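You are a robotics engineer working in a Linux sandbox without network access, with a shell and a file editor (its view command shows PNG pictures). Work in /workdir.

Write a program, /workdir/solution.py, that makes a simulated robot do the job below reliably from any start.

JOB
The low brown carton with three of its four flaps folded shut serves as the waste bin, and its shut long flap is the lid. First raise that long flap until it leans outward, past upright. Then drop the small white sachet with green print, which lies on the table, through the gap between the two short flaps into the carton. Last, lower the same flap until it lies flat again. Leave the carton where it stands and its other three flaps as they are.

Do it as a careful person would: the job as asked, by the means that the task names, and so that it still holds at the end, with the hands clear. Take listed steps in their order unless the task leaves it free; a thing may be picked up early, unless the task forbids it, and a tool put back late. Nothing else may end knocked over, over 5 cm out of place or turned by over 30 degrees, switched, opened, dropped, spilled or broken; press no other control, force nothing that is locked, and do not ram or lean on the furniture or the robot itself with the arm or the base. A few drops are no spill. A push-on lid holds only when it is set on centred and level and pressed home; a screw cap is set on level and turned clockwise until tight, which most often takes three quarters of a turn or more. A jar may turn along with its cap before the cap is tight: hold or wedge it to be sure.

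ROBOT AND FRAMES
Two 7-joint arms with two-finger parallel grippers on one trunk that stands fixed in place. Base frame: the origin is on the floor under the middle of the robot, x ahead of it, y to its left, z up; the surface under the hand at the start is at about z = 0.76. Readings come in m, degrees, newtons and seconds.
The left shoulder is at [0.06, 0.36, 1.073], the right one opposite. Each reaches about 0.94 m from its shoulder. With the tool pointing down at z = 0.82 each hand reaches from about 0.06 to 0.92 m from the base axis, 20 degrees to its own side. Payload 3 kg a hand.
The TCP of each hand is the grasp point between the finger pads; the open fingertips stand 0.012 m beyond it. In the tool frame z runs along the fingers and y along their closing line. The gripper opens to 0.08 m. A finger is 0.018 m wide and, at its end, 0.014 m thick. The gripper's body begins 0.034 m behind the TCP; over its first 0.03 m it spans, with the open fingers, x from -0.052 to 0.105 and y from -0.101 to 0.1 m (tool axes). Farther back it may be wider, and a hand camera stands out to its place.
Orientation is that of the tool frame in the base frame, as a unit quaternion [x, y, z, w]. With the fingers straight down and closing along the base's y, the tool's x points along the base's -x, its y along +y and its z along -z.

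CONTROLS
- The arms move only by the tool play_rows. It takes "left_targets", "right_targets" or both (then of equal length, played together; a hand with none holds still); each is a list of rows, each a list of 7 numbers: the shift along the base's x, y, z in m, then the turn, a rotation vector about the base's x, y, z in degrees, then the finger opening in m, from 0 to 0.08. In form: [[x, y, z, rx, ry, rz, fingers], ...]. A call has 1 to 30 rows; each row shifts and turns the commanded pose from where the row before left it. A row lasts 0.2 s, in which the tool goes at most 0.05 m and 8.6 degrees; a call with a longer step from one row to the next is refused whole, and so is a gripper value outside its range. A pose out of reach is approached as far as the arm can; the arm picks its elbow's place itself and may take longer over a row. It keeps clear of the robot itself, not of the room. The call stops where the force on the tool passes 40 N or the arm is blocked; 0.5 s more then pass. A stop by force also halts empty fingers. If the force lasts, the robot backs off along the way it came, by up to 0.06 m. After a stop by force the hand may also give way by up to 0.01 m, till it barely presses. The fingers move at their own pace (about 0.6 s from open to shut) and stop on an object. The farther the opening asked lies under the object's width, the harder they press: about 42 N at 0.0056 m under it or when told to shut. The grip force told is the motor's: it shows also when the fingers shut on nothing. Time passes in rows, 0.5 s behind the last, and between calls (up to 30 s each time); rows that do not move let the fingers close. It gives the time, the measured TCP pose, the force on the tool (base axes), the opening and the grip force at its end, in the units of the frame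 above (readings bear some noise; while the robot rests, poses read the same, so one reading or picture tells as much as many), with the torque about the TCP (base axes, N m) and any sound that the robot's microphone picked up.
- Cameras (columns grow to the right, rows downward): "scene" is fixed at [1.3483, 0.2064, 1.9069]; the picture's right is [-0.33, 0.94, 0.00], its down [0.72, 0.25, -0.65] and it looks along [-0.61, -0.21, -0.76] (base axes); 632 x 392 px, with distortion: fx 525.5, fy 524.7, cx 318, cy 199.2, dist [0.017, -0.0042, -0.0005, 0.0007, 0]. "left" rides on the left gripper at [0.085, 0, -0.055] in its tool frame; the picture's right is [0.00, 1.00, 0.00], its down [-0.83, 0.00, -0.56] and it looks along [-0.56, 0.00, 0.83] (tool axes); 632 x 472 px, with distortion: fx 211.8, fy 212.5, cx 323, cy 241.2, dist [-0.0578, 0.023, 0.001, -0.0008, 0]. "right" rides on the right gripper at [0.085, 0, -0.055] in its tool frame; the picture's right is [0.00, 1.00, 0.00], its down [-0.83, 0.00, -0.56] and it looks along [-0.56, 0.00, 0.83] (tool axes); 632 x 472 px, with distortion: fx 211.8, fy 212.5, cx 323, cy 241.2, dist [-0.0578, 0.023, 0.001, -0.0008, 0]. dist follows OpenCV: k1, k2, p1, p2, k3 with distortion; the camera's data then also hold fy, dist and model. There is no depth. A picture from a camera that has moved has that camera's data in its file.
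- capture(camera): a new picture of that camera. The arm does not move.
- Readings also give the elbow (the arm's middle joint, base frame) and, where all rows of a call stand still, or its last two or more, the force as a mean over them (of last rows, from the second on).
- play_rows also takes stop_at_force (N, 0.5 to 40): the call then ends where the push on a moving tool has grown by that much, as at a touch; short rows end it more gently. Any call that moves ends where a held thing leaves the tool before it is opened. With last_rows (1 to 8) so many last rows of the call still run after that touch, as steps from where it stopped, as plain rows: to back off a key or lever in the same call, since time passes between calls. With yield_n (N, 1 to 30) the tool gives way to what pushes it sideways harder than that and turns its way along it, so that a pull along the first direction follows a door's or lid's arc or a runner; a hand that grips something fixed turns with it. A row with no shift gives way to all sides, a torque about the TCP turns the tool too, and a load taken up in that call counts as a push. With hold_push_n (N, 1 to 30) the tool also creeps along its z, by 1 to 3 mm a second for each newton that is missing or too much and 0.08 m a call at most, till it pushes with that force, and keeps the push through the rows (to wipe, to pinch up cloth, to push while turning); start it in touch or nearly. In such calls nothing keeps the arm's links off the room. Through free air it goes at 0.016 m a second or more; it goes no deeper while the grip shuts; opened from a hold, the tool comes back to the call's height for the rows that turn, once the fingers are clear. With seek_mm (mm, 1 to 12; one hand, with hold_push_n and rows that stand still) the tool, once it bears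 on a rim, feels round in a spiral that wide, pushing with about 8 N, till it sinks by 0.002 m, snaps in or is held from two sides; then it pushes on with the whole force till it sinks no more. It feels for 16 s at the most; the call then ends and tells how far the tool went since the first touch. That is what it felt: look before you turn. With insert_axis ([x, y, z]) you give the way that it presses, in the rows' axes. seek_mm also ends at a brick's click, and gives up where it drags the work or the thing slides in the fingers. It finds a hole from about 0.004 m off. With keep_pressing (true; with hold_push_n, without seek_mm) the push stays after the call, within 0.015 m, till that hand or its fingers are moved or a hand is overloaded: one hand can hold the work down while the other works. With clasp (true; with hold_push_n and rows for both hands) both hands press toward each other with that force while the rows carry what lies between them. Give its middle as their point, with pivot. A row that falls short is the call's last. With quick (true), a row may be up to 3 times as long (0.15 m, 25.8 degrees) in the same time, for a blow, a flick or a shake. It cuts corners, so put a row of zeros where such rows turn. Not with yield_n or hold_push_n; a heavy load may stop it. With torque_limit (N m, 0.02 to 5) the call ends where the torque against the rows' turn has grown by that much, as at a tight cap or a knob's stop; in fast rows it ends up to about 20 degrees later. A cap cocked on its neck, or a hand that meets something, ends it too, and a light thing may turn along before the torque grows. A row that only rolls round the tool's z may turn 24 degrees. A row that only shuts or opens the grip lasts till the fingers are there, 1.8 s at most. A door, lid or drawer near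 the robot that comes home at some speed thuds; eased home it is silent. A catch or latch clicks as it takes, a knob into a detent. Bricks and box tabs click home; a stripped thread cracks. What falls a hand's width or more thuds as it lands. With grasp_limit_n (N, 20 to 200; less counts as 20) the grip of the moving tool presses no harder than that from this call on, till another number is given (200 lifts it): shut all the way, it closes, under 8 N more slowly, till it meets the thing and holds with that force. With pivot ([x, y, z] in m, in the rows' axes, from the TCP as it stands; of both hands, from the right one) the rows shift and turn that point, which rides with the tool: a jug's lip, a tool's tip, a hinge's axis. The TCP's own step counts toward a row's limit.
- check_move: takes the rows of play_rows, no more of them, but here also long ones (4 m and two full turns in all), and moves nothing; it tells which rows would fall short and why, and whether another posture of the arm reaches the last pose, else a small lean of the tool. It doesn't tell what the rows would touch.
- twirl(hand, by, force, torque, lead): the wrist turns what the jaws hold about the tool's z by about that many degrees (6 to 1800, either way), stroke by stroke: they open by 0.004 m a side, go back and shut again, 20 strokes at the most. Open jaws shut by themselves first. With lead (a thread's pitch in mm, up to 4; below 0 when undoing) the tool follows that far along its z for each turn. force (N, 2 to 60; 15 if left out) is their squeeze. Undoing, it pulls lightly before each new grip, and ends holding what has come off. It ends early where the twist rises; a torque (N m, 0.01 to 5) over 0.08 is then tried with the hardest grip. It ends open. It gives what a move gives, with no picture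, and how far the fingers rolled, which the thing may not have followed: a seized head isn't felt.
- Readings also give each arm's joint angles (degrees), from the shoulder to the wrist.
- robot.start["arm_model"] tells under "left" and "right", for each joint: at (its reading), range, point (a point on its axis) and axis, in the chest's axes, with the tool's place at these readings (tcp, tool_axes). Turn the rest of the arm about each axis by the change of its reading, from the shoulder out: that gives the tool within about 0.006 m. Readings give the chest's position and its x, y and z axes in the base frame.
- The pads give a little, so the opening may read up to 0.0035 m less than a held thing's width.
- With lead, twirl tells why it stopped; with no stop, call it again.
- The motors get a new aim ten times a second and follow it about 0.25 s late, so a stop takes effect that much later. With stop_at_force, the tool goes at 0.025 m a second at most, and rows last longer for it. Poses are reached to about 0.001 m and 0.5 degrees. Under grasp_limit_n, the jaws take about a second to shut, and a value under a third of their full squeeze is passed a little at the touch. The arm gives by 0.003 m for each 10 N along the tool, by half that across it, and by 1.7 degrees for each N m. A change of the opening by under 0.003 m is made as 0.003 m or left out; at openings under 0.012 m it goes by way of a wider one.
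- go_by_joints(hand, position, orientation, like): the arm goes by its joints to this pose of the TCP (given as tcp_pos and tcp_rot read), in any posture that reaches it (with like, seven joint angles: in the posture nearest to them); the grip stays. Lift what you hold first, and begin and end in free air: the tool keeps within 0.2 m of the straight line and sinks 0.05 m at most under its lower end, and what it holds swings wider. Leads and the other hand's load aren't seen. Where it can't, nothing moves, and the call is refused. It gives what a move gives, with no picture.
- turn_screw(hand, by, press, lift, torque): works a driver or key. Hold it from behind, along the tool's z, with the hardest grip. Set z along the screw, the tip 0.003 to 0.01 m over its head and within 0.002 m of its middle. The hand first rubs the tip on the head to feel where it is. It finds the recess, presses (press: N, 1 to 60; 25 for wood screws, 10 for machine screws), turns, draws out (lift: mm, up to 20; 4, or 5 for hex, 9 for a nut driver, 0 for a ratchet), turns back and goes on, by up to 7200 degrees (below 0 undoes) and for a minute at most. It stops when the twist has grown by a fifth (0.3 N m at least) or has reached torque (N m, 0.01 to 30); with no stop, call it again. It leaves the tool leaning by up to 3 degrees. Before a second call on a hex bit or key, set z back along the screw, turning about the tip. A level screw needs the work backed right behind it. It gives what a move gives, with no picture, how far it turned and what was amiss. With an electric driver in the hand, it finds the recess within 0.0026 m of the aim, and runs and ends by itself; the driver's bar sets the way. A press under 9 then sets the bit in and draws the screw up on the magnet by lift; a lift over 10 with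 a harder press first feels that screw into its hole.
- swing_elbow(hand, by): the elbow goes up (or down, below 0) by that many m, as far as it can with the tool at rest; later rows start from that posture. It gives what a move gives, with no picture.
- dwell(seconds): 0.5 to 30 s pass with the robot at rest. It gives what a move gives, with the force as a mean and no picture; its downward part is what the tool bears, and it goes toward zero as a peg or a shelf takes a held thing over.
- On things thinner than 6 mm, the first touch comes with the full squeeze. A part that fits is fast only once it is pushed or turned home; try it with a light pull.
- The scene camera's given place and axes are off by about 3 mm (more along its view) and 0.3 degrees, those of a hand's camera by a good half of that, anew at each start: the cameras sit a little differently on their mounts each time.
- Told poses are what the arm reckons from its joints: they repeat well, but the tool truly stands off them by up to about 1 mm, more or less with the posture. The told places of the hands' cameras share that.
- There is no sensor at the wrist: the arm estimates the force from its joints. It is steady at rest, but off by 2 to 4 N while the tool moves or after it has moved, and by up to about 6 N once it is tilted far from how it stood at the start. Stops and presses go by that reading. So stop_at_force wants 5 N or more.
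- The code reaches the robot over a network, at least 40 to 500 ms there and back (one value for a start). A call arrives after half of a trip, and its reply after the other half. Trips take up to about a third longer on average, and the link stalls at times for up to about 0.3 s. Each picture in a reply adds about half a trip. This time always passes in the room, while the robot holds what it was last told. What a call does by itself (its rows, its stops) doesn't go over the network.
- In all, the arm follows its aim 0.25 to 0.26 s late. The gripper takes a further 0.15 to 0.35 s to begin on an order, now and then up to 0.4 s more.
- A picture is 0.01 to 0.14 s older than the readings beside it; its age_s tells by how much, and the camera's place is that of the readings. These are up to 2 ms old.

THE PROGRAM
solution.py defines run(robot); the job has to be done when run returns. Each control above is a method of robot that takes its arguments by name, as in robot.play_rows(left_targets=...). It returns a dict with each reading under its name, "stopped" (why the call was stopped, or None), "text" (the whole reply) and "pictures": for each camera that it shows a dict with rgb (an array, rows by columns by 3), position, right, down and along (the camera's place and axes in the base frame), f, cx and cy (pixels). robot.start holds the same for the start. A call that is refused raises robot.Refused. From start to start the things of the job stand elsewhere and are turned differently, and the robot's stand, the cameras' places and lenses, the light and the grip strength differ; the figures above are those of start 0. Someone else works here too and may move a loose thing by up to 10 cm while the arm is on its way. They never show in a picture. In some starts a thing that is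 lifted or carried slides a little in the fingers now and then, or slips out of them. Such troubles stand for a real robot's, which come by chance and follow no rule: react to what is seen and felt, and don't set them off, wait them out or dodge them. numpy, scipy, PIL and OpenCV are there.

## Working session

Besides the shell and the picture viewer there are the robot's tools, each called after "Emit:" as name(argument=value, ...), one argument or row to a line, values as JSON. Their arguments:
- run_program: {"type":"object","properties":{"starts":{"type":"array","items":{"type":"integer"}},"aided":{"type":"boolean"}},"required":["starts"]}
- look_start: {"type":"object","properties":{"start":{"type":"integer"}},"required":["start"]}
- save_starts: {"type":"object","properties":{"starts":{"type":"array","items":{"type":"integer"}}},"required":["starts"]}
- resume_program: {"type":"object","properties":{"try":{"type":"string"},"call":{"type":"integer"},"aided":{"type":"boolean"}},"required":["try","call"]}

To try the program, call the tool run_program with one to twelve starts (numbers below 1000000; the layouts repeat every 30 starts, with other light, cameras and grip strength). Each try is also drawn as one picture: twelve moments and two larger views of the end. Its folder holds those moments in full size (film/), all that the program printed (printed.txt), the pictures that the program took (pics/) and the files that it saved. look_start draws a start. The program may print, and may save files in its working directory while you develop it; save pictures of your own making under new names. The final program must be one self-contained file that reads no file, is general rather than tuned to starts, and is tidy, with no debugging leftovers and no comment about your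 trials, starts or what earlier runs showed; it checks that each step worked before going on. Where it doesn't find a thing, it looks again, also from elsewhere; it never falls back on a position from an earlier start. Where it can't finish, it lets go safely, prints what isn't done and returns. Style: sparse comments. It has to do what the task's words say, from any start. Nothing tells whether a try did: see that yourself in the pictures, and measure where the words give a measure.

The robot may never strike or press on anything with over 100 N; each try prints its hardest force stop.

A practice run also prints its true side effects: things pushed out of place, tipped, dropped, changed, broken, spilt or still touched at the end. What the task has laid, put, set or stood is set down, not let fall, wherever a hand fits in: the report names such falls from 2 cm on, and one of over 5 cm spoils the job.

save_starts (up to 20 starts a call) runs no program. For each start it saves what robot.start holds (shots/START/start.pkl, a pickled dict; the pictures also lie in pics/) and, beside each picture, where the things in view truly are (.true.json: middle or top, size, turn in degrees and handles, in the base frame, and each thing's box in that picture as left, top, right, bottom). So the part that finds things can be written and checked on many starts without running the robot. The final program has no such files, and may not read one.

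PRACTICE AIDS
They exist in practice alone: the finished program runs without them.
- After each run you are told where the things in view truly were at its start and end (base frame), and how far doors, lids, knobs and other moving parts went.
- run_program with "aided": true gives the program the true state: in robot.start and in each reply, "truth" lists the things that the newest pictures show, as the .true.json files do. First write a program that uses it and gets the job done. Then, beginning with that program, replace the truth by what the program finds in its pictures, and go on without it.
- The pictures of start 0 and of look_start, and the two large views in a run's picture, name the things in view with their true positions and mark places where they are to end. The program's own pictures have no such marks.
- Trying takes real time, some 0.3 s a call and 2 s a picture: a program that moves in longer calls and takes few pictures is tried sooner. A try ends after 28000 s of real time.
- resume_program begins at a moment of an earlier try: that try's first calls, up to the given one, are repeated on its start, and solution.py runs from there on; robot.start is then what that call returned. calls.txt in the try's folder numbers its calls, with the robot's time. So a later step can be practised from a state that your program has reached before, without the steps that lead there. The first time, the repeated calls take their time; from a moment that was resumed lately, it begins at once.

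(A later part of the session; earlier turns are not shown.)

View /workdir/v/a.png

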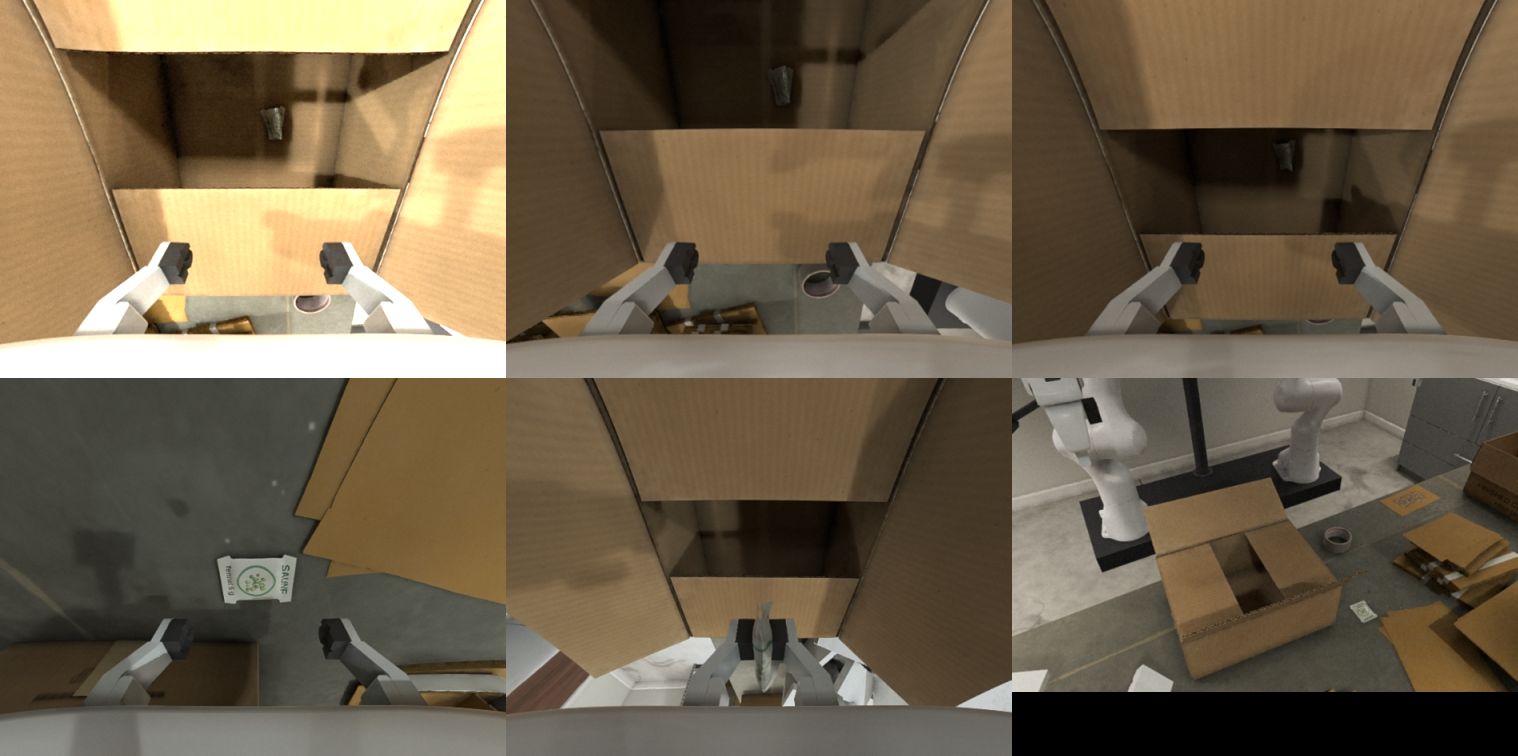

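Emit:
run_program(
  starts=[3,6,13,17,18,25],
  aided=true,
)

```text
start 3: the program ran to its end; ended at 363 s after 153 calls; force stops 0; side effects: foam was pushed out of place; picture: runs/007_start3/film.png
truly, at the start (base frame, m): small stock carton back flap middle [0.687, -0.131, 0.912], turned to -90.0 degrees (shut -90.0, open 60.0); fennel sachet middle [0.751, 0.092, 0.763]; small stock carton middle [0.618, -0.131, 0.833], turned -90.0 degrees; small stock carton front flap middle [0.422, -0.131, 0.946], turned to 60.0 degrees (shut -90.0, open 60.0); small stock carton right flap middle [0.618, -0.25, 0.907], turned to -90.0 degrees (shut -90.0, open 60.0); small stock carton left flap middle [0.618, -0.013, 0.907], turned to -90.0 degrees (shut -90.0, open 60.0); thin parcel tape roll middle [0.5, 0.2, 0.778], turned -90.0 degrees
truly, at the end (base frame, m): small stock carton back flap middle [0.791, -0.131, 0.97], turned to 32.1 degrees (shut -90.0, open 60.0); fennel sachet middle [0.749, 0.198, 0.767]; small stock carton middle [0.618, -0.131, 0.833], turned -90.0 degrees; small stock carton front flap middle [0.422, -0.131, 0.946], turned to 60.0 degrees (shut -90.0, open 60.0); small stock carton right flap middle [0.618, -0.25, 0.907], turned to -90.0 degrees (shut -90.0, open 60.0)
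truly, parts that move: small stock carton back flap turns from -90 (shut) to 60 (open) degrees: -90 at the start, -90 to 32.1 on the way, 32.1 at the end; small stock carton front flap turns from -90 (shut) to 60 (open) degrees: 60 at the start, 60 to 60 on the way, 60 at the end; small stock carton right flap turns from -90 (shut) to 60 (open) degrees: -90 at the start, -90 to -90 on the way, -90 at the end; small stock carton left flap turns from -90 (shut) to 60 (open) degrees: -90 at the start, -90 to -90 on the way, -90 at the end
0.0 sachet [0.749, 0.198, 0.767]
  sachet True Sachet(at=array([0.751, 0.199, 0.76 ]), yaw=np.float64(160.0), score=np.float32(0.42013538), inside=False)    TRUE carton [0.618, -0.131, 0.833] -90.0 lid 32.1 front 60.0 sachet [0.749, 0.198, 0.767]
> pick
> close_in
   l t320.1 n13 [0.7505, 0.1992, 0.9191] F[0.9, -2.1, -1.2] o0.0801 J[28, 39, -18, 87, 14, 57, -14] 
  locate_carton True 0.6111 -0.1290 0.4 lid 28.5    TRUE carton [0.618, -0.131, 0.833] -90.0 lid 32.1 front 60.0 sachet [0.749, 0.198, 0.767]
Setback: the sachet is not where it was
> recover
   l t327.9 n5 [0.7504, 0.2, 1.0189] F[-0.9, -1.9, -1.2] o0.0801 J[28, 33, -19, 81, 11, 68, -13] 
   l t332.4 n12 [0.4203, 0.4193, 1.2193] F[1.2, -1.7, -0.5] o0.0801 J[25, -39, -24, 130, -15, 87, -84] 
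  locate_carton True 0.6186 -0.1285 0.0 lid 28.5    TRUE carton [0.618, -0.131, 0.833] -90.0 lid 32.1 front 60.0 sachet [0.749, 0.198, 0.767]
  measure_lid None 0.6186 -0.1285 0.0 lid 28.5    TRUE carton [0.618, -0.131, 0.833] -90.0 lid 32.1 front 60.0 sachet [0.749, 0.198, 0.767]
> find_sachet
  locate_carton True 0.6185 -0.1285 0.1 lid 28.5    TRUE carton [0.618, -0.131, 0.833] -90.0 lid 32.1 front 60.0 sachet [0.749, 0.198, 0.767]
  measure_lid None 0.6185 -0.1285 0.1 lid 28.5    TRUE carton [0.618, -0.131, 0.833] -90.0 lid 32.1 front 60.0 sachet [0.749, 0.198, 0.767]
  sachet True Sachet(at=array([0.751, 0.199, 0.76 ]), yaw=np.float64(150.0), score=np.float32(0.47695333), inside=False)    TRUE carton [0.618, -0.131, 0.833] -90.0 lid 32.1 front 60.0 sachet [0.749, 0.198, 0.767]
> pick
> close_in
   l t349.2 n13 [0.7501, 0.1993, 0.9219] F[-0.4, -2.7, -0.4] o0.0801 J[29, 39, -20, 87, 14, 57, -24] 
  locate_carton True 0.6178 -0.1289 -0.0 lid 28.5    TRUE carton [0.618, -0.131, 0.833] -90.0 lid 32.1 front 60.0 sachet [0.749, 0.198, 0.767]
Setback: the sachet is not where it was
> recover
   l t356.9 n5 [0.7504, 0.1998, 1.0218] F[-1.4, -1.5, -0.6] o0.0801 J[28, 33, -20, 81, 11, 68, -23] 
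   l t361.4 n12 [0.4205, 0.4199, 1.219] F[0.6, -2.9, -1.1] o0.0801 J[26, -40, -25, 130, -16, 87, -83] 
  locate_carton True 0.6184 -0.1287 0.0 lid 28.5    TRUE carton [0.618, -0.131, 0.833] -90.0 lid 32.1 front 60.0 sachet [0.749, 0.198, 0.767]
  measure_lid None 0.6184 -0.1287 0.0 lid 28.5    TRUE carton [0.618, -0.131, 0.833] -90.0 lid 32.1 front 60.0 sachet [0.749, 0.198, 0.767]
> let_go
Not done: the sachet is not in the carton.
END    TRUE carton [0.618, -0.131, 0.833] -90.0 lid 32.1 front 60.0 sachet [0.749, 0.198, 0.767]

start 6: the program ran to its end; ended at 112 s after 48 calls; force stops 0; side effects: none; picture: runs/007_start6/film.png
truly, at the start (base frame, m): small stock carton back flap middle [0.657, -0.013, 0.912], turned to -90.0 degrees (shut -90.0, open 60.0); fennel sachet middle [0.801, 0.142, 0.763]; small stock carton middle [0.588, -0.009, 0.833], turned -94.0 degrees; small stock carton left flap middle [0.596, 0.109, 0.907], turned to -90.0 degrees (shut -90.0, open 60.0); small stock carton front flap middle [0.393, 0.004, 0.946], turned to 60.0 degrees (shut -90.0, open 60.0); small stock carton right flap middle [0.58, -0.127, 0.907], turned to -90.0 degrees (shut -90.0, open 60.0); thin parcel tape roll middle [0.55, 0.25, 0.778], turned -90.0 degrees
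truly, at the end (base frame, m): small stock carton back flap middle [0.657, -0.013, 0.912], turned to -90.0 degrees (shut -90.0, open 60.0); small stock carton middle [0.588, -0.009, 0.833], turned -94.0 degrees
truly, parts that move: small stock carton back flap turns from -90 (shut) to 60 (open) degrees: -90 at the start, -90 to 33.8 on the way, -90 at the end; small stock carton left flap turns from -90 (shut) to 60 (open) degrees: -90 at the start, -90 to -90 on the way, -90 at the end; small stock carton front flap turns from -90 (shut) to 60 (open) degrees: 60 at the start, 60 to 60 on the way, 60 at the end; small stock carton right flap turns from -90 (shut) to 60 (open) degrees: -90 at the start, -90 to -90 on the way, -90 at the end
 measure_lid None 0.5910 -0.0077 -3.2 lid 31.5    TRUE carton [0.588, -0.009, 0.833] -94.0 lid 33.8 front 60.0 sachet [0.63, 0.326, 0.978]
> drop
   l t71.5 n9 [0.5905, -0.0091, 1.0395] F[-0.2, 1.2, -1.5] o0.0077 J[42, 19, -8, 98, 3, 63, -60] 
  locate_carton True 0.5872 -0.0068 -3.5 lid 31.5    TRUE carton [0.588, -0.009, 0.833] -94.0 lid 33.8 front 60.0 sachet [0.59, -0.014, 1.038]
   l t78.2 n7 [0.5872, -0.0076, 0.9006] F[0.0, -0.5, 0.5] o0.0077 J[42, 28, -8, 106, 5, 46, -61] 
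   l t79.8 n1 [0.5872, -0.0075, 0.9005] F[0.1, -0.4, 0.5] o0.0799 J[42, 28, -8, 106, 5, 46, -61] 
   l t83.2 n6 [0.5864, -0.0084, 1.0197] F[-0.1, 0.5, -1.1] o0.0799 J[41, 19, -7, 101, 3, 60, -60] 
> find_sachet
   l t84.5 n3 [0.5838, -0.0784, 0.9784] F[0.3, 0.2, -0.1] o0.0799 J[50, 34, -10, 83, -5, 71, -50] 
  sachet True Sachet(at=array([0.581, 0.008, 0.76 ]), yaw=np.float64(97.5), score=np.float32(1.1860979), inside=True)    TRUE carton [0.588, -0.009, 0.833] -94.0 lid 33.8 front 60.0 sachet [0.58, 0.004, 0.772]
> lower_lid
   l t90.4 n15 [0.4208, 0.4185, 1.2201] F[-0.4, 0.9, -0.7] o0.0799 J[30, -41, -27, 129, -17, 88, -81] 
   r t93.5 n12 [0.7387, -0.1172, 1.1005] F[-1.0, 0.0, -1.6] o0.0799 J[10, 20, 13, 94, -19, 48, -54] 
  locate_carton True 0.5937 -0.0094 -3.2 lid 31.5    TRUE carton [0.588, -0.009, 0.833] -94.0 lid 33.8 front 60.0 sachet [0.58, 0.004, 0.772]
   r t98.8 n10 [0.7839, -0.1194, 1.0088] F[-2.0, 0.3, -1.9] o0.0799 J[10, 32, 11, 89, -22, 39, -53] 
   r t105.4 n30 [0.5745, -0.1086, 0.9377] F[-0.2, -1.6, -0.7] o0.0799 J[8, 16, 19, 119, -4, 49, -58] 
   r t107.5 n8 [0.5751, -0.1088, 0.9291] F[-0.8, -0.8, 2.0] o0.0799 J[8, 17, 18, 119, -5, 48, -58] stopped in row 8 (right hand): the force on the tool changed by as much as was asked; the 
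  touch -0.0000
   r t109.1 n5 [0.581, -0.1102, 1.0284] F[-0.1, -0.9, -1.0] o0.0799 J[7, 10, 19, 113, -2, 61, -60] 
   r t111.7 n10 [0.4193, -0.4194, 1.2215] F[0.2, -0.6, -0.1] o0.0799 J[-5, -35, -3, 130, -2, 85, -98] 
  locate_carton True 0.5905 -0.0074 -3.1 lid -90.0    TRUE carton [0.588, -0.009, 0.833] -94.0 lid -90.0 front 60.0 sachet [0.58, 0.004, 0.772]
  measure_lid None 0.5905 -0.0074 -3.1 lid -90.0    TRUE carton [0.588, -0.009, 0.833] -94.0 lid -90.0 front 60.0 sachet [0.58, 0.004, 0.772]
  measure_lid None 0.5905 -0.0074 -3.1 lid -90.0    TRUE carton [0.588, -0.009, 0.833] -94.0 lid -90.0 front 60.0 sachet [0.58, 0.004, 0.772]
END    TRUE carton [0.588, -0.009, 0.833] -94.0 lid -90.0 front 60.0 sachet [0.58, 0.004, 0.772]

start 13: the program ran to its end; ended at 170 s after 78 calls; force stops 0; side effects: none; picture: runs/007_start13/film.png
truly, at the start (base frame, m): small stock carton back flap middle [0.516, -0.095, 0.912], turned to -90.0 degrees (shut -90.0, open 60.0); fennel sachet middle [0.701, 0.142, 0.763]; small stock carton middle [0.447, -0.102, 0.833], turned -84.0 degrees; small stock carton right flap middle [0.459, -0.22, 0.907], turned to -90.0 degrees (shut -90.0, open 60.0); small stock carton left flap middle [0.435, 0.016, 0.907], turned to -90.0 degrees (shut -90.0, open 60.0); narrow foam corner middle [0.714, -0.457, 0.822], turned 146.0 degrees
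truly, at the end (base frame, m): small stock carton back flap middle [0.515, -0.095, 0.912], turned to -90.0 degrees (shut -90.0, open 60.0); small stock carton middle [0.447, -0.102, 0.833], turned -84.0 degrees; small stock carton right flap middle [0.459, -0.22, 0.907], turned to -90.0 degrees (shut -90.0, open 60.0); small stock carton front flap middle [0.252, -0.122, 0.946], turned to 60.0 degrees (shut -90.0, open 60.0); small kraft card middle [0.654, 0.478, 0.852], turned -90.0 degrees
truly, parts that move: small stock carton back flap turns from -90 (shut) to 60 (open) degrees: -90 at the start, -90 to 33.3 on the way, -90 at the end; small stock carton right flap turns from -90 (shut) to 60 (open) degrees: -90 at the start, -90 to -90 on the way, -90 at the end; small stock carton left flap turns from -90 (shut) to 60 (open) degrees: -90 at the start, -90 to -90 on the way, -90 at the end; small stock carton front flap turns from -90 (shut) to 60 (open) degrees: 60 at the start, 60 to 60 on the way, 60 at the end
, -52] 
   r t129.6 n8 [0.7237, -0.2031, 1.1004] F[-1.0, 1.2, -0.4] o0.08 J[-28, 44, 69, 77, -50, 92, -59] 
   r t130.8 n3 [0.7604, -0.1947, 1.0285] F[-0.5, 1.1, 0.6] o0.08 J[-21, 52, 62, 71, -54, 88, -59] 
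   r t133.8 n2 [0.7611, -0.1959, 1.0997] F[0.0, 0.7, 0.0] o0.08 J[-18, 50, 64, 62, -53, 96, -62] 
   r t137.1 n14 [0.2789, -0.3753, 1.0285] F[2.0, 0.8, -0.6] o0.08 J[-130, 83, 142, 171, -47, 97, -52] 
   r t140.8 n7 [0.4198, -0.4202, 1.2201] F[-0.1, 0.4, -0.7] o0.08 J[-114, 61, 137, 126, -38, 103, -59] 
   l t142.5 n5 [0.3945, 0.4268, 1.0284] F[1.6, -0.3, -2.5] o0.08 J[19, -37, -24, 157, -30, 62, -69] 
   l t145.8 n5 [0.4206, 0.4206, 1.2191] F[-0.1, -0.7, -1.9] o0.08 J[26, -39, -25, 130, -16, 87, -83] 
   r t148.0 n8 [0.5035, -0.6238, 1.029] F[-0.4, 1.7, 0.2] o0.08 J[-113, 63, 104, 127, -72, 87, -79] 
  sachet False Sachet(at=array([0.697, 0.142, 0.76 ]), yaw=np.float64(175.0), score=np.float32(1.0003891), inside=False)    TRUE carton [0.447, -0.102, 0.833] -84.0 lid 33.3 front 60.0 sachet [0.437, -0.109, 0.772]
> lower_lid
   r t151.8 n12 [0.6184, -0.1809, 1.1] F[0.5, 0.1, -1.3] o0.08 J[-67, 51, 103, 121, -69, 66, -35] 
  locate_carton True 0.4488 -0.0996 5.9 lid 31.5    TRUE carton [0.447, -0.102, 0.833] -84.0 lid 33.3 front 60.0 sachet [0.437, -0.109, 0.772]
   r t156.9 n10 [0.6546, -0.1802, 1.0074] F[0.5, 0.6, -0.3] o0.08 J[-59, 54, 88, 120, -79, 58, -32] 
   r t163.5 n30 [0.4457, -0.2, 0.9386] F[0.8, 0.5, 0.3] o0.08 J[-75, 56, 98, 144, -59, 70, -31] 
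   r t165.7 n8 [0.4457, -0.1995, 0.9292] F[-0.1, -0.3, 2.2] o0.08 J[-74, 56, 97, 144, -60, 68, -31] stopped in row 8 (right hand): the force on the tool changed by as much as was asked; the 
  touch -0.0001
   r t167.2 n5 [0.4515, -0.1998, 1.0288] F[-0.5, 0.1, -1.7] o0.08 J[-78, 57, 111, 138, -49, 80, -34] 
   r t169.4 n8 [0.4201, -0.4192, 1.2203] F[0.3, 0.3, -2.2] o0.08 J[-104, 69, 136, 125, -44, 110, -52] 
  locate_carton True 0.4488 -0.0980 6.7 lid -90.0    TRUE carton [0.447, -0.102, 0.833] -84.0 lid -90.0 front 60.0 sachet [0.437, -0.109, 0.772]
  measure_lid None 0.4488 -0.0980 6.7 lid -90.0    TRUE carton [0.447, -0.102, 0.833] -84.0 lid -90.0 front 60.0 sachet [0.437, -0.109, 0.772]
  measure_lid None 0.4488 -0.0980 6.7 lid -90.0    TRUE carton [0.447, -0.102, 0.833] -84.0 lid -90.0 front 60.0 sachet [0.437, -0.109, 0.772]
The sachet was let go in the gap, but could not be seen inside the carton.
END    TRUE carton [0.447, -0.102, 0.833] -84.0 lid -90.0 front 60.0 sachet [0.437, -0.109, 0.772]

start 17: the program ran to its end; ended at 128 s after 46 calls; force stops 0; side effects: none; picture: runs/007_start17/film.png
truly, at the start (base frame, m): small stock carton back flap middle [0.651, 0.275, 0.912], turned to -90.0 degrees (shut -90.0, open 60.0); fennel sachet middle [0.501, 0.702, 0.763]; small stock carton middle [0.6, 0.229, 0.833], turned -48.0 degrees; small stock carton front flap middle [0.453, 0.099, 0.946], turned to 60.0 degrees (shut -90.0, open 60.0); small stock carton left flap middle [0.521, 0.318, 0.907], turned to -90.0 degrees (shut -90.0, open 60.0)
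truly, at the end (base frame, m): small stock carton back flap middle [0.651, 0.275, 0.912], turned to -90.0 degrees (shut -90.0, open 60.0); small stock carton middle [0.6, 0.229, 0.833], turned -48.0 degrees; small stock carton left flap middle [0.521, 0.318, 0.907], turned to -90.0 degrees (shut -90.0, open 60.0); small stock carton front flap middle [0.453, 0.099, 0.946], turned to 60.0 degrees (shut -90.0, open 60.0)
truly, parts that move: small stock carton back flap turns from -90 (shut) to 60 (open) degrees: -90 at the start, -90 to 30.8 on the way, -90 at the end; small stock carton front flap turns from -90 (shut) to 60 (open) degrees: 60 at the start, 60 to 60 on the way, 60 at the end; small stock carton left flap turns from -90 (shut) to 60 (open) degrees: -90 at the start, -90 to -90 on the way, -90 at the end; small stock carton right flap turns from -90 (shut) to 60 (open) degrees: -90 at the start, -90 to -90 on the way, -90 at the end
3, 9, -7] 
   l t73.0 n1 [0.5011, 0.7002, 0.7746] F[-2.1, 1.4, 2.6] o0.0092 J[-29, 31, -6, 130, 13, 9, -7] 
   l t75.6 n8 [0.4822, 0.6844, 0.918] F[0.3, 2.0, 0.7] o0.0085 J[-22, 8, -15, 138, 4, 25, 0] 
> drop
   l t79.3 n13 [0.5612, 0.2401, 1.0404] F[-0.2, 1.8, 0.1] o0.0078 J[6, -4, 7, 128, 0, 56, -36] 
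   l t81.3 n1 [0.5994, 0.2332, 1.0417] F[-1.8, 1.1, 0.5] o0.0077 J[6, 3, 7, 120, 0, 58, -35] 
  locate_carton True 0.5992 0.2278 41.8 lid 28.5    TRUE carton [0.6, 0.229, 0.833] -48.0 lid 30.6 front 60.0 sachet [0.599, 0.232, 1.034]
   l t90.3 n8 [0.6009, 0.2261, 0.8995] F[-1.0, 1.9, 1.7] o0.0077 J[7, 16, 7, 126, -3, 39, -32] 
   l t92.2 n1 [0.602, 0.2261, 0.8993] F[-1.3, 2.0, 1.4] o0.0797 J[7, 16, 7, 126, -3, 39, -32] 
   l t96.6 n7 [0.6004, 0.2266, 1.0193] F[-1.9, 1.6, 0.1] o0.0797 J[6, 5, 8, 121, -1, 55, -34] 
> find_sachet
   l t99.0 n3 [0.6464, 0.1742, 0.9789] F[-0.4, 0.4, 1.3] o0.0797 J[12, 23, 8, 100, -9, 69, -24] 
  sachet True Sachet(at=array([0.575, 0.249, 0.76 ]), yaw=np.float64(127.5), score=np.float32(0.46718794), inside=True)    TRUE carton [0.6, 0.229, 0.833] -48.0 lid 30.8 front 60.0 sachet [0.576, 0.252, 0.771]
> lower_lid
   l t104.3 n7 [0.6467, 0.4034, 1.1039] F[-1.0, 2.4, 0.6] o0.0797 J[0, -2, -2, 122, -21, 44, -36] 
  locate_carton True 0.6002 0.2281 41.2 lid 28.5    TRUE carton [0.6, 0.229, 0.833] -48.0 lid 30.8 front 60.0 sachet [0.576, 0.252, 0.771]
   l t112.0 n10 [0.678, 0.4288, 1.011] F[-0.6, 2.1, 1.7] o0.0797 J[-1, 9, -4, 121, -24, 33, -36] 
   l t118.4 n27 [0.524, 0.2945, 0.9397] F[0.1, 1.4, 1.1] o0.0797 J[6, -1, 1, 141, 4, 42, -45] 
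   l t121.1 n9 [0.5232, 0.2946, 0.9286] F[-2.6, 1.0, 2.5] o0.0797 J[6, 0, 1, 141, 4, 40, -44] stopped in row 9 (left hand): the force on the tool changed by as much as was asked; the c
  touch -0.0006
   l t123.2 n5 [0.5273, 0.2999, 1.0287] F[-1.1, 1.6, -1.2] o0.0797 J[6, -9, 1, 135, 4, 56, -44] 
   l t125.6 n7 [0.4203, 0.4202, 1.2195] F[-0.8, 1.0, 0.0] o0.0797 J[6, -36, -12, 130, -6, 85, -93] 
  locate_carton True 0.5985 0.2292 41.8 lid -90.0    TRUE carton [0.6, 0.229, 0.833] -48.0 lid -90.0 front 60.0 sachet [0.576, 0.252, 0.771]
  measure_lid None 0.5985 0.2292 41.8 lid -90.0    TRUE carton [0.6, 0.229, 0.833] -48.0 lid -90.0 front 60.0 sachet [0.576, 0.252, 0.771]
  measure_lid None 0.5985 0.2292 41.8 lid -90.0    TRUE carton [0.6, 0.229, 0.833] -48.0 lid -90.0 front 60.0 sachet [0.576, 0.252, 0.771]
END    TRUE carton [0.6, 0.229, 0.833] -48.0 lid -90.0 front 60.0 sachet [0.576, 0.252, 0.771]

start 18: the program ran to its end; ended at 125 s after 50 calls; force stops 0; side effects: none; picture: runs/007_start18/film.png
truly, at the start (base frame, m): small stock carton back flap middle [0.679, -0.013, 0.912], turned to -90.0 degrees (shut -90.0, open 60.0); fennel sachet middle [0.801, 0.142, 0.763]; small stock carton middle [0.61, -0.009, 0.833], turned -93.0 degrees; small stock carton right flap middle [0.604, -0.127, 0.907], turned to -90.0 degrees (shut -90.0, open 60.0); small stock carton left flap middle [0.616, 0.109, 0.907], turned to -90.0 degrees (shut -90.0, open 60.0); small stock carton front flap middle [0.414, 0.0, 0.946], turned to 60.0 degrees (shut -90.0, open 60.0); small kraft card middle [0.754, 0.478, 0.852], turned -90.0 degrees; medium kraft card middle [0.773, 0.494, 0.85], turned -81.0 degrees; medium kraft card middle [0.774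, 0.496, 0.849], turned -79.0 degrees; medium kraft card middle [0.775, 0.498, 0.848], turned -85.0 degrees; medium kraft card middle [0.771, 0.499, 0.846], turned -79.0 degrees; medium kraft card middle [0.772, 0.494, 0.842], turned -82.0 degrees; thin parcel tape roll middle [0.55, 0.25, 0.778], turned -90.0 degrees; medium kraft card middle [0.769, 0.499, 0.841], turned -81.0 degrees; medium kraft card middle [0.771, 0.497, 0.835], turned -82.0 degrees
truly, at the end (base frame, m): small stock carton back flap middle [0.679, -0.013, 0.912], turned to -90.0 degrees (shut -90.0, open 60.0); small stock carton middle [0.61, -0.009, 0.833], turned -93.0 degrees
truly, parts that move: small stock carton back flap turns from -90 (shut) to 60 (open) degrees: -90 at the start, -90 to 40 on the way, -90 at the end; small stock carton right flap turns from -90 (shut) to 60 (open) degrees: -90 at the start, -90 to -90 on the way, -90 at the end; small stock carton left flap turns from -90 (shut) to 60 (open) degrees: -90 at the start, -90 to -90 on the way, -90 at the end; small stock carton front flap turns from -90 (shut) to 60 (open) degrees: 60 at the start, 60 to 60 on the way, 60 at the end
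.0 lid 31.6 front 60.0 sachet [0.618, 0.311, 0.971]
> drop
   l t78.5 n9 [0.6151, 0.0146, 1.0414] F[-1.5, -3.4, -0.8] o0.0022 J[39, 20, -8, 96, 3, 64, -63] 
  locate_carton True 0.6121 -0.0084 -2.9 lid 40.5    TRUE carton [0.61, -0.009, 0.833] -93.0 lid 31.6 front 60.0 sachet [0.616, -0.009, 1.032]
   l t86.3 n8 [0.612, 0.0101, 0.8999] F[-0.3, -1.4, 0.7] o0.0022 J[40, 30, -8, 103, 6, 47, -64] 
   l t88.2 n1 [0.6127, 0.0105, 0.8999] F[-1.1, -1.5, -0.7] o0.08 J[40, 30, -8, 103, 5, 48, -64] 
   l t91.9 n7 [0.6132, 0.0116, 1.0201] F[-0.6, -1.1, 0.1] o0.08 J[39, 21, -8, 98, 3, 61, -63] 
> find_sachet
   l t93.2 n3 [0.6083, -0.0801, 0.9785] F[-0.5, -0.9, -0.2] o0.08 J[47, 38, -8, 76, -5, 74, -51] 
  sachet True Sachet(at=array([ 0.621, -0.005,  0.76 ]), yaw=np.float64(90.0), score=np.float32(0.53148144), inside=True)    TRUE carton [0.61, -0.009, 0.833] -93.0 lid 31.7 front 60.0 sachet [0.624, -0.008, 0.773]
> lower_lid
   l t98.7 n15 [0.4197, 0.4187, 1.2197] F[-0.5, -2.3, -1.3] o0.08 J[29, -41, -27, 129, -17, 88, -82] 
   r t102.8 n13 [0.7826, -0.1191, 1.0878] F[-0.7, 0.7, -0.7] o0.08 J[4, 29, 20, 84, -25, 50, -54] 
  locate_carton True 0.6104 -0.0074 -3.2 lid 40.5    TRUE carton [0.61, -0.009, 0.833] -93.0 lid 31.7 front 60.0 sachet [0.624, -0.008, 0.773]
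   r t109.1 n10 [0.8188, -0.1177, 0.9954] F[-0.8, -0.3, 1.8] o0.08 J[5, 41, 19, 78, -30, 44, -51] 
   r t115.8 n30 [0.5925, -0.1055, 0.9477] F[0.0, 0.1, 2.7] o0.08 J[-2, 19, 29, 115, -9, 50, -55] 
   r t116.6 n1 [0.5907, -0.1055, 0.9383] F[-0.8, 0.0, 2.0] o0.08 J[-2, 20, 29, 115, -9, 51, -55] 
   r t118.9 n8 [0.5915, -0.1051, 0.9293] F[-0.1, -0.4, 3.0] o0.08 J[-2, 21, 28, 115, -10, 50, -55] stopped in row 8 (right hand): the force on the tool changed by as much as was asked; the 
  touch -0.0003
   r t120.6 n5 [0.5972, -0.1067, 1.0287] F[-0.2, 0.9, 0.0] o0.08 J[-3, 14, 30, 109, -5, 63, -58] 
   r t124.3 n11 [0.4211, -0.4195, 1.2198] F[-0.9, 0.0, 0.8] o0.08 J[-16, -35, 5, 130, 3, 85, -102] 
  locate_carton True 0.6117 -0.0058 -2.7 lid -90.0    TRUE carton [0.61, -0.009, 0.833] -93.0 lid -90.0 front 60.0 sachet [0.624, -0.008, 0.773]
  measure_lid None 0.6117 -0.0058 -2.7 lid -90.0    TRUE carton [0.61, -0.009, 0.833] -93.0 lid -90.0 front 60.0 sachet [0.624, -0.008, 0.773]
  measure_lid None 0.6117 -0.0058 -2.7 lid -90.0    TRUE carton [0.61, -0.009, 0.833] -93.0 lid -90.0 front 60.0 sachet [0.624, -0.008, 0.773]
END    TRUE carton [0.61, -0.009, 0.833] -93.0 lid -90.0 front 60.0 sachet [0.624, -0.008, 0.773]

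start 25: the program ran to its end; ended at 170 s after 70 calls; force stops 0; side effects: none; picture: runs/007_start25/film.png
truly, at the start (base frame, m): small stock carton back flap middle [0.737, -0.15, 0.912], turned to -90.0 degrees (shut -90.0, open 60.0); fennel sachet middle [0.801, 0.092, 0.763]; small stock carton middle [0.668, -0.146, 0.833], turned -93.0 degrees; small stock carton right flap middle [0.662, -0.264, 0.907], turned to -90.0 degrees (shut -90.0, open 60.0); small stock carton left flap middle [0.674, -0.028, 0.907], turned to -90.0 degrees (shut -90.0, open 60.0); small stock carton front flap middle [0.472, -0.135, 0.946], turned to 60.0 degrees (shut -90.0, open 60.0)
truly, at the end (base frame, m): small stock carton back flap middle [0.737, -0.15, 0.912], turned to -90.0 degrees (shut -90.0, open 60.0); small stock carton middle [0.668, -0.146, 0.833], turned -93.0 degrees; small stock carton front flap middle [0.472, -0.135, 0.946], turned to 60.0 degrees (shut -90.0, open 60.0); small stock carton right flap middle [0.662, -0.264, 0.907], turned to -90.0 degrees (shut -90.0, open 60.0)
truly, parts that move: small stock carton back flap turns from -90 (shut) to 60 (open) degrees: -90 at the start, -90 to 32.6 on the way, -90 at the end; small stock carton right flap turns from -90 (shut) to 60 (open) degrees: -90 at the start, -90 to -90 on the way, -90 at the end; small stock carton left flap turns from -90 (shut) to 60 (open) degrees: -90 at the start, -90 to -90 on the way, -90 at the end; small stock carton front flap turns from -90 (shut) to 60 (open) degrees: 60 at the start, 60 to 60 on the way, 60 at the end; left flap of the carton for bare foam turns from -90 (shut) to 174 (open) degrees: 174 at the start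, 174 to 174 on the way, 174 at the end
t121.1 n6 [0.4826, 0.1276, 1.0284] F[1.4, 0.6, -1.3] o0.0795 J[44, -5, -11, 130, -13, 61, -54] 
   l t126.1 n9 [0.4205, 0.4197, 1.2209] F[1.4, 0.5, -1.0] o0.0795 J[34, -42, -30, 129, -20, 89, -79] 
   r t129.3 n8 [0.6557, -0.3993, 1.0272] F[0.3, -0.1, -1.5] o0.0801 J[-22, 12, 22, 111, -19, 61, -77] 
   r t133.0 n6 [0.4542, -0.3893, 1.0288] F[0.7, 0.8, -1.4] o0.0801 J[-22, -25, 22, 150, -4, 54, -87] 
   r t136.3 n5 [0.421, -0.419, 1.2198] F[1.5, 1.1, -1.0] o0.0801 J[-19, -35, 7, 130, 4, 85, -104] 
   l t139.6 n9 [0.6972, 0.387, 1.0285] F[1.4, -0.3, -0.4] o0.0795 J[37, 22, -41, 103, 3, 59, -97] 
   l t143.2 n9 [0.4197, 0.4206, 1.2197] F[1.4, 0.2, -0.9] o0.0795 J[34, -43, -30, 129, -20, 89, -78] 
   r t146.1 n10 [0.6399, -0.6697, 1.0287] F[-0.4, 1.3, -0.6] o0.0801 J[-27, 19, 2, 101, -14, 56, -105] 
  sachet False Sachet(at=array([0.802, 0.094, 0.76 ]), yaw=np.float64(175.0), score=np.float32(1.1577029), inside=False)    TRUE carton [0.668, -0.146, 0.833] -93.0 lid 32.4 front 60.0 sachet [0.654, -0.146, 0.775]
> lower_lid
   r t150.1 n12 [0.8184, -0.2499, 1.1028] F[-0.3, -0.4, -2.3] o0.0801 J[-1, 28, 13, 83, -14, 48, -70] 
  locate_carton True 0.6655 -0.1410 -3.1 lid 30.0    TRUE carton [0.668, -0.146, 0.833] -93.0 lid 32.5 front 60.0 sachet [0.654, -0.146, 0.775]
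   r t155.6 n10 [0.8539, -0.2509, 1.0092] F[-1.8, -1.4, -1.8] o0.0801 J[0, 39, 11, 78, -17, 41, -69] 
   r t162.1 n29 [0.6462, -0.2396, 0.9387] F[-0.4, 1.8, 1.0] o0.0801 J[-4, 20, 16, 112, -6, 52, -71] 
   r t164.5 n8 [0.6462, -0.2393, 0.9283] F[-1.2, 0.7, 1.6] o0.0798 J[-4, 21, 16, 113, -7, 50, -71] stopped in row 8 (right hand): the force on the tool changed by as much as was asked; the 
  touch -0.0008
   r t166.5 n6 [0.6514, -0.2393, 1.0274] F[0.1, 0.0, -1.6] o0.0801 J[-4, 14, 17, 106, -4, 64, -73] 
   r t169.7 n9 [0.4209, -0.4195, 1.2201] F[-0.5, 0.7, -2.2] o0.0801 J[-12, -35, 2, 130, 1, 85, -100] 
  locate_carton True 0.6692 -0.1403 -2.8 lid -90.0    TRUE carton [0.668, -0.146, 0.833] -93.0 lid -90.0 front 60.0 sachet [0.654, -0.146, 0.775]
  measure_lid None 0.6692 -0.1403 -2.8 lid -90.0    TRUE carton [0.668, -0.146, 0.833] -93.0 lid -90.0 front 60.0 sachet [0.654, -0.146, 0.775]
  measure_lid None 0.6692 -0.1403 -2.8 lid -90.0    TRUE carton [0.668, -0.146, 0.833] -93.0 lid -90.0 front 60.0 sachet [0.654, -0.146, 0.775]
The sachet was let go in the gap, but could not be seen inside the carton.
END    TRUE carton [0.668, -0.146, 0.833] -93.0 lid -90.0 front 60.0 sachet [0.654, -0.146, 0.775]
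```

View /workdir/runs/007_start3/film.png

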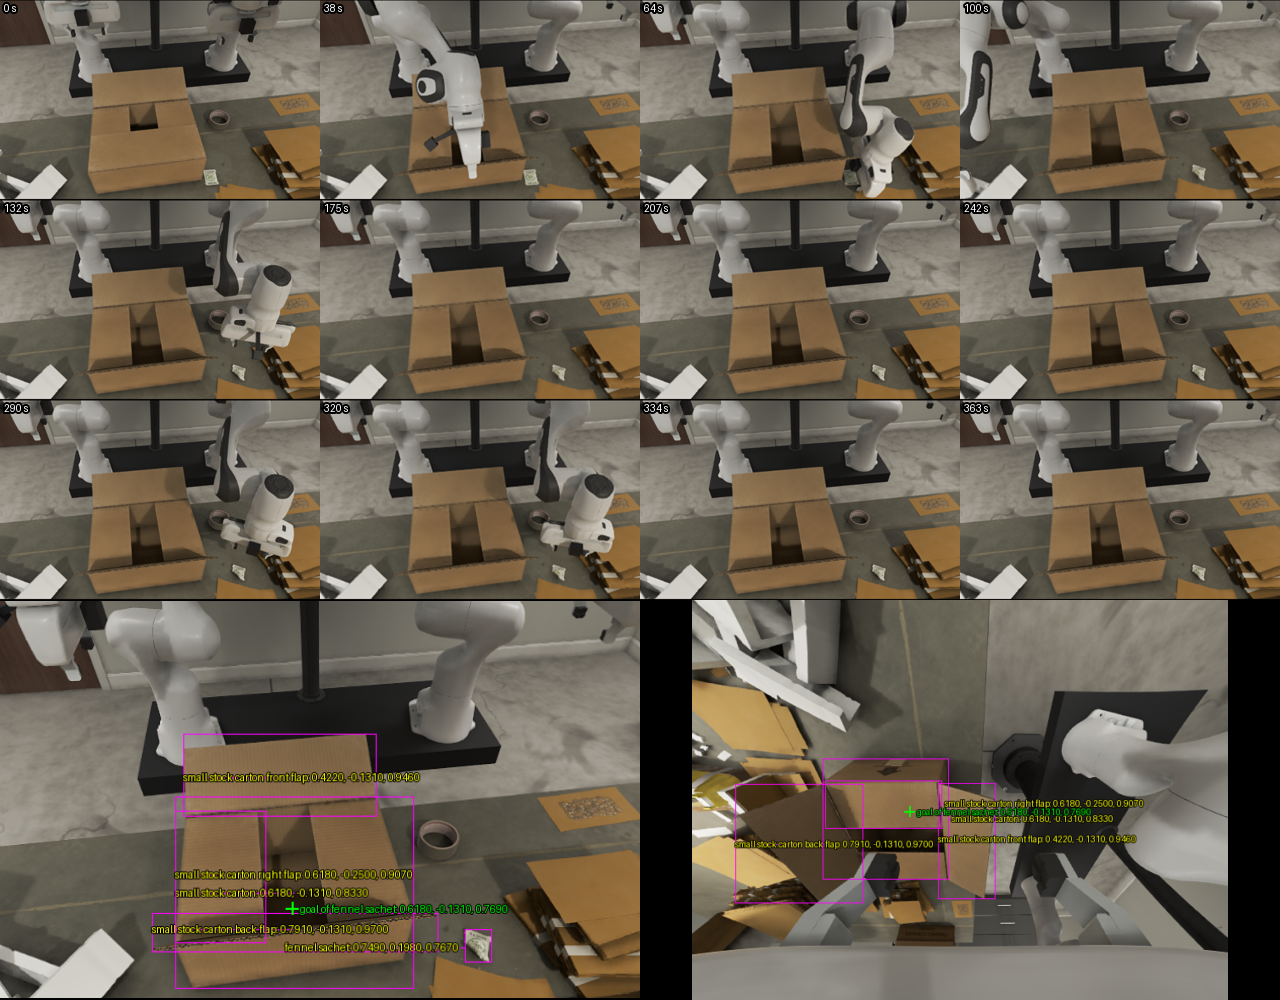

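```bash
cd /workdir && sed -e 's/TRUE carton \[[^]]*\] [-0-9.]* //; s/front 60.0 //; s/np.float..//g' runs/007_start3/printed.txt | grep -v measure_lid | cut -c1-190 | head -52; ls runs/007_start3/pics | grep png | tr '\n' ' ' | cut -c1-700; echo; grep -n "o0.00" runs/007_start18/printed.txt | cut -c1-100 | head -5;  grep -h grasp runs/007_start*/printed.txt | sed 's/Sachet.*clear/clear/' | cut -c1-90
```

```text
> find_sachet
   l t6.3 n12 [0.4195, 0.4192, 1.2197] F[0.2, -2.5, -0.2] o0.0801 J[20, -38, -21, 130, -13, 86, -86] 
   r t9.5 n12 [0.4193, -0.42, 1.2196] F[0.2, 2.1, 1.3] o0.0801 J[18, -38, -20, 130, -12, 86, -87] 
  locate_carton True 0.6193 -0.1279 0.8 lid -90.0    lid -90.0 sachet [0.751, 0.092, 0.763]
  sachet True Sachet(at=array([0.747, 0.096, 0.76 ]), yaw=(170.0), score=(1.080715), inside=False)    lid -90.0 sachet [0.751, 0.092, 0.763]
> raise_lid
   r t26.3 n11 [0.5797, -0.1288, 0.9904] F[-0.3, 0.8, 2.9] o0.0801 J[7, 3, 14, 136, -78, 14, 2] 
  locate_carton True 0.6210 -0.1291 0.3 lid -90.0    lid -90.0 sachet [0.751, 0.092, 0.763]
   r t32.2 n10 [0.6437, -0.1288, 0.9131] F[-2.6, 1.1, 0.6] o0.0801 J[7, 21, 11, 121, -94, 14, 15] 
   r t38.1 n26 [0.8359, -0.1279, 1.044] F[-0.7, 1.0, 1.8] o0.0801 J[1, 36, 20, 85, -48, 28, -40] 
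   r t40.3 n6 [0.7711, -0.1282, 1.1209] F[-0.5, 2.5, 3.3] o0.0801 J[-3, 20, 24, 99, -42, 29, -42] 
   r t43.5 n12 [0.4201, -0.4194, 1.2208] F[0.8, 1.1, 1.6] o0.0801 J[-18, -35, 6, 130, 4, 85, -104] 
  locate_carton True 0.6189 -0.1285 0.0 lid 30.0    lid 32.1 sachet [0.751, 0.092, 0.763]
> pick
> close_in
   l t50.0 n14 [0.7581, 0.1621, 0.9152] F[-0.2, -1.1, 0.7] o0.0801 J[24, 43, -17, 81, 36, 63, -106] 
  locate_carton True 0.6169 -0.1283 0.1 lid 28.5    lid 32.1 sachet [0.751, 0.092, 0.763]
  grasp left [  0.751   0.111   0.783 -19.924   1.743 -95.   ] Sachet(at=array([0.749, 0.092, 0.76 ]), yaw=(175.0), score=(1.1736095), inside=False) clear 0.016    lid 32.1 sachet [0.751, 0.
   l t58.2 n7 [0.7525, 0.1247, 0.8192] F[-0.5, -0.4, 1.0] o0.0801 J[27, 51, -15, 82, 41, 51, -105] 
   l t61.8 n4 [0.7521, 0.1139, 0.7825] F[-0.9, -0.5, 0.0] o0.0801 J[27, 55, -14, 79, 42, 49, -104] 
   l t63.8 n7 [0.7525, 0.1129, 0.7769] F[-0.5, -2.3, 2.2] o0.0801 J[26, 56, -13, 79, 42, 48, -104] stopped in row 6 (left hand): the force on the tool changed by as much as was asked; the c
  touch 0.0019
   l t64.8 n1 [0.752, 0.1132, 0.777] F[-1.1, -1.7, 1.6] o0.0799 J[26, 56, -13, 79, 42, 48, -104] 
   l t68.1 n1 [0.7519, 0.1136, 0.7776] F[0.3, -1.6, 0.3] o0.0 J[26, 56, -13, 79, 42, 49, -104] 
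   l t70.5 n8 [0.7562, 0.1607, 0.9145] F[-1.1, -2.1, -0.1] o0.0 J[25, 41, -17, 84, 37, 59, -103] 
Setback: the sachet is not in the fingers
> recover
   l t76.5 n5 [0.7591, 0.1945, 1.0076] F[-0.9, -0.1, -0.6] o0.0 J[23, 34, -18, 81, 33, 68, -101] 
   l t78.4 n1 [0.759, 0.1944, 1.0079] F[-1.0, 0.0, -0.3] o0.0801 J[23, 34, -18, 81, 33, 68, -101] 
   l t82.9 n12 [0.4202, 0.4203, 1.2201] F[-1.1, -2.5, 0.2] o0.0801 J[20, -38, -21, 130, -13, 86, -86] 
  locate_carton True 0.6185 -0.1287 -0.0 lid 28.5    lid 32.1 sachet [0.749, 0.198, 0.767]
> find_sachet
  locate_carton True 0.6184 -0.1287 0.1 lid 28.5    lid 32.1 sachet [0.749, 0.198, 0.767]
  sachet True Sachet(at=array([ 0.874, -0.597,  0.76 ]), yaw=(90.0), score=(0.85068095), inside=False)    lid 32.1 sachet [0.749, 0.198, 0.767]
> pick
> close_in
   r t100.3 n14 [0.8227, -0.5959, 0.9142] F[0.0, 2.2, 2.6] o0.0801 J[-20, 46, 2, 78, 7, 37, -23] 
  locate_carton True 0.6122 -0.1286 0.1 lid 28.5    lid 32.1 sachet [0.749, 0.198, 0.767]
Setback: the sachet is not where it was
> recover
   r t109.4 n6 [0.7898, -0.5958, 1.009] F[-1.2, 1.1, 2.0] o0.0801 J[-21, 33, 2, 86, 8, 42, -24] 
   r t113.0 n14 [0.4201, -0.4198, 1.2194] F[2.8, 0.2, 0.0] o0.0801 J[-16, -35, 5, 130, 3, 85, -102] 
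  locate_carton True 0.6185 -0.1288 0.1 lid 28.5    lid 32.1 sachet [0.749, 0.198, 0.767]
> find_sachet
  locate_carton True 0.6197 -0.1287 0.2 lid 30.0    lid 32.1 sachet [0.749, 0.198, 0.767]
  sachet True Sachet(at=array([0.748, 0.199, 0.76 ]), yaw=(160.0), score=(0.46601635), inside=False)    lid 32.1 sachet [0.749, 0.198, 0.767]
> pick
> close_in
   l t131.5 n15 [0.7356, 0.2048, 0.9205] F[-0.5, -2.1, 0.6] o0.0801 J[31, 34, -21, 96, 16, 48, -197] 
  locate_carton True 0.6139 -0.1296 -0.4 lid 28.5    lid 32.1 sachet [0.749, 0.198, 0.767]
Setback: the sachet is not where it was
> recover
000_left.png 000_right.png 000_scene.png 004_scene.png 005_right.png 006_left.png 009_right.png 010_scene.png 018_scene.png 019_right.png 020_left.png 023_left.png 024_scene.png 027_left.png 042_scene.png 043_right.png 044_left.png 045_scene.png 046_right.png 047_left.png 050_right.png 051_scene.png 057_scene.png 058_right.png 059_left.png 060_scene.png 061_right.png 062_left.png 065_left.png 066_scene.png 072_scene.png 073_right.png 074_left.png 075_scene.png 076_right.png 077_left.png 080_left.png 081_scene.png 087_scene.png 088_right.png 089_left.png 090_scene.png 091_right.png 092_left.png 095_left.png 096_scene.png 102_scene.png 103_right.png 104_left.png 105_scene.png 106_right.png 107

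18:   l t45.4 n1 [0.8213, 0.1427, 0.7735] F[1.7, 0.6, -0.7] o0.0022 J[17, 73, -2, 45, 2, 62, -170] 
19:   l t48.0 n8 [0.8213, 0.1422, 0.9201] F[-0.1, -2.2, -1.7] o0.0022 J[17, 58, -1, 50, 1, 72, -170]
21:   l t50.2 n2 [0.7835, 0.1524, 0.979] F[-0.1, -1.6, -0.3] o0.0022 J[16, 43, -1, 68, 0, 69, -170] 
22:   l t53.4 n12 [0.6162, 0.3354, 0.9801] F[0.8, -1.0, 1.1] o0.0022 J[21, 8, -18, 123, 3, 49, -94] 
34:   l t78.5 n9 [0.6151, 0.0146, 1.0414] F[-1.5, -3.4, -0.8] o0.0022 J[39, 20, -8, 96, 3, 64, -63] 
  grasp left [ 0.687  0.143  0.78   0.     0.    -5.   ] clear 0.020    TRUE carton [0.447
  grasp left [ 0.501  0.7    0.782  6.428 -7.66  40.   ] clear 0.114    TRUE carton [0.6, 
  grasp left [   0.821    0.142    0.78     0.       0.    -185.   ] clear 0.007    TRUE c
  grasp left [  0.802   0.098   0.783 -19.924   1.743 -95.   ] clear 0.021    TRUE carton 
  grasp left [  0.751   0.111   0.783 -19.924   1.743 -95.   ] clear 0.016    TRUE carton 
  grasp left [   0.805    0.143    0.78     0.       0.    -185.   ] clear 0.016    TRUE c
```

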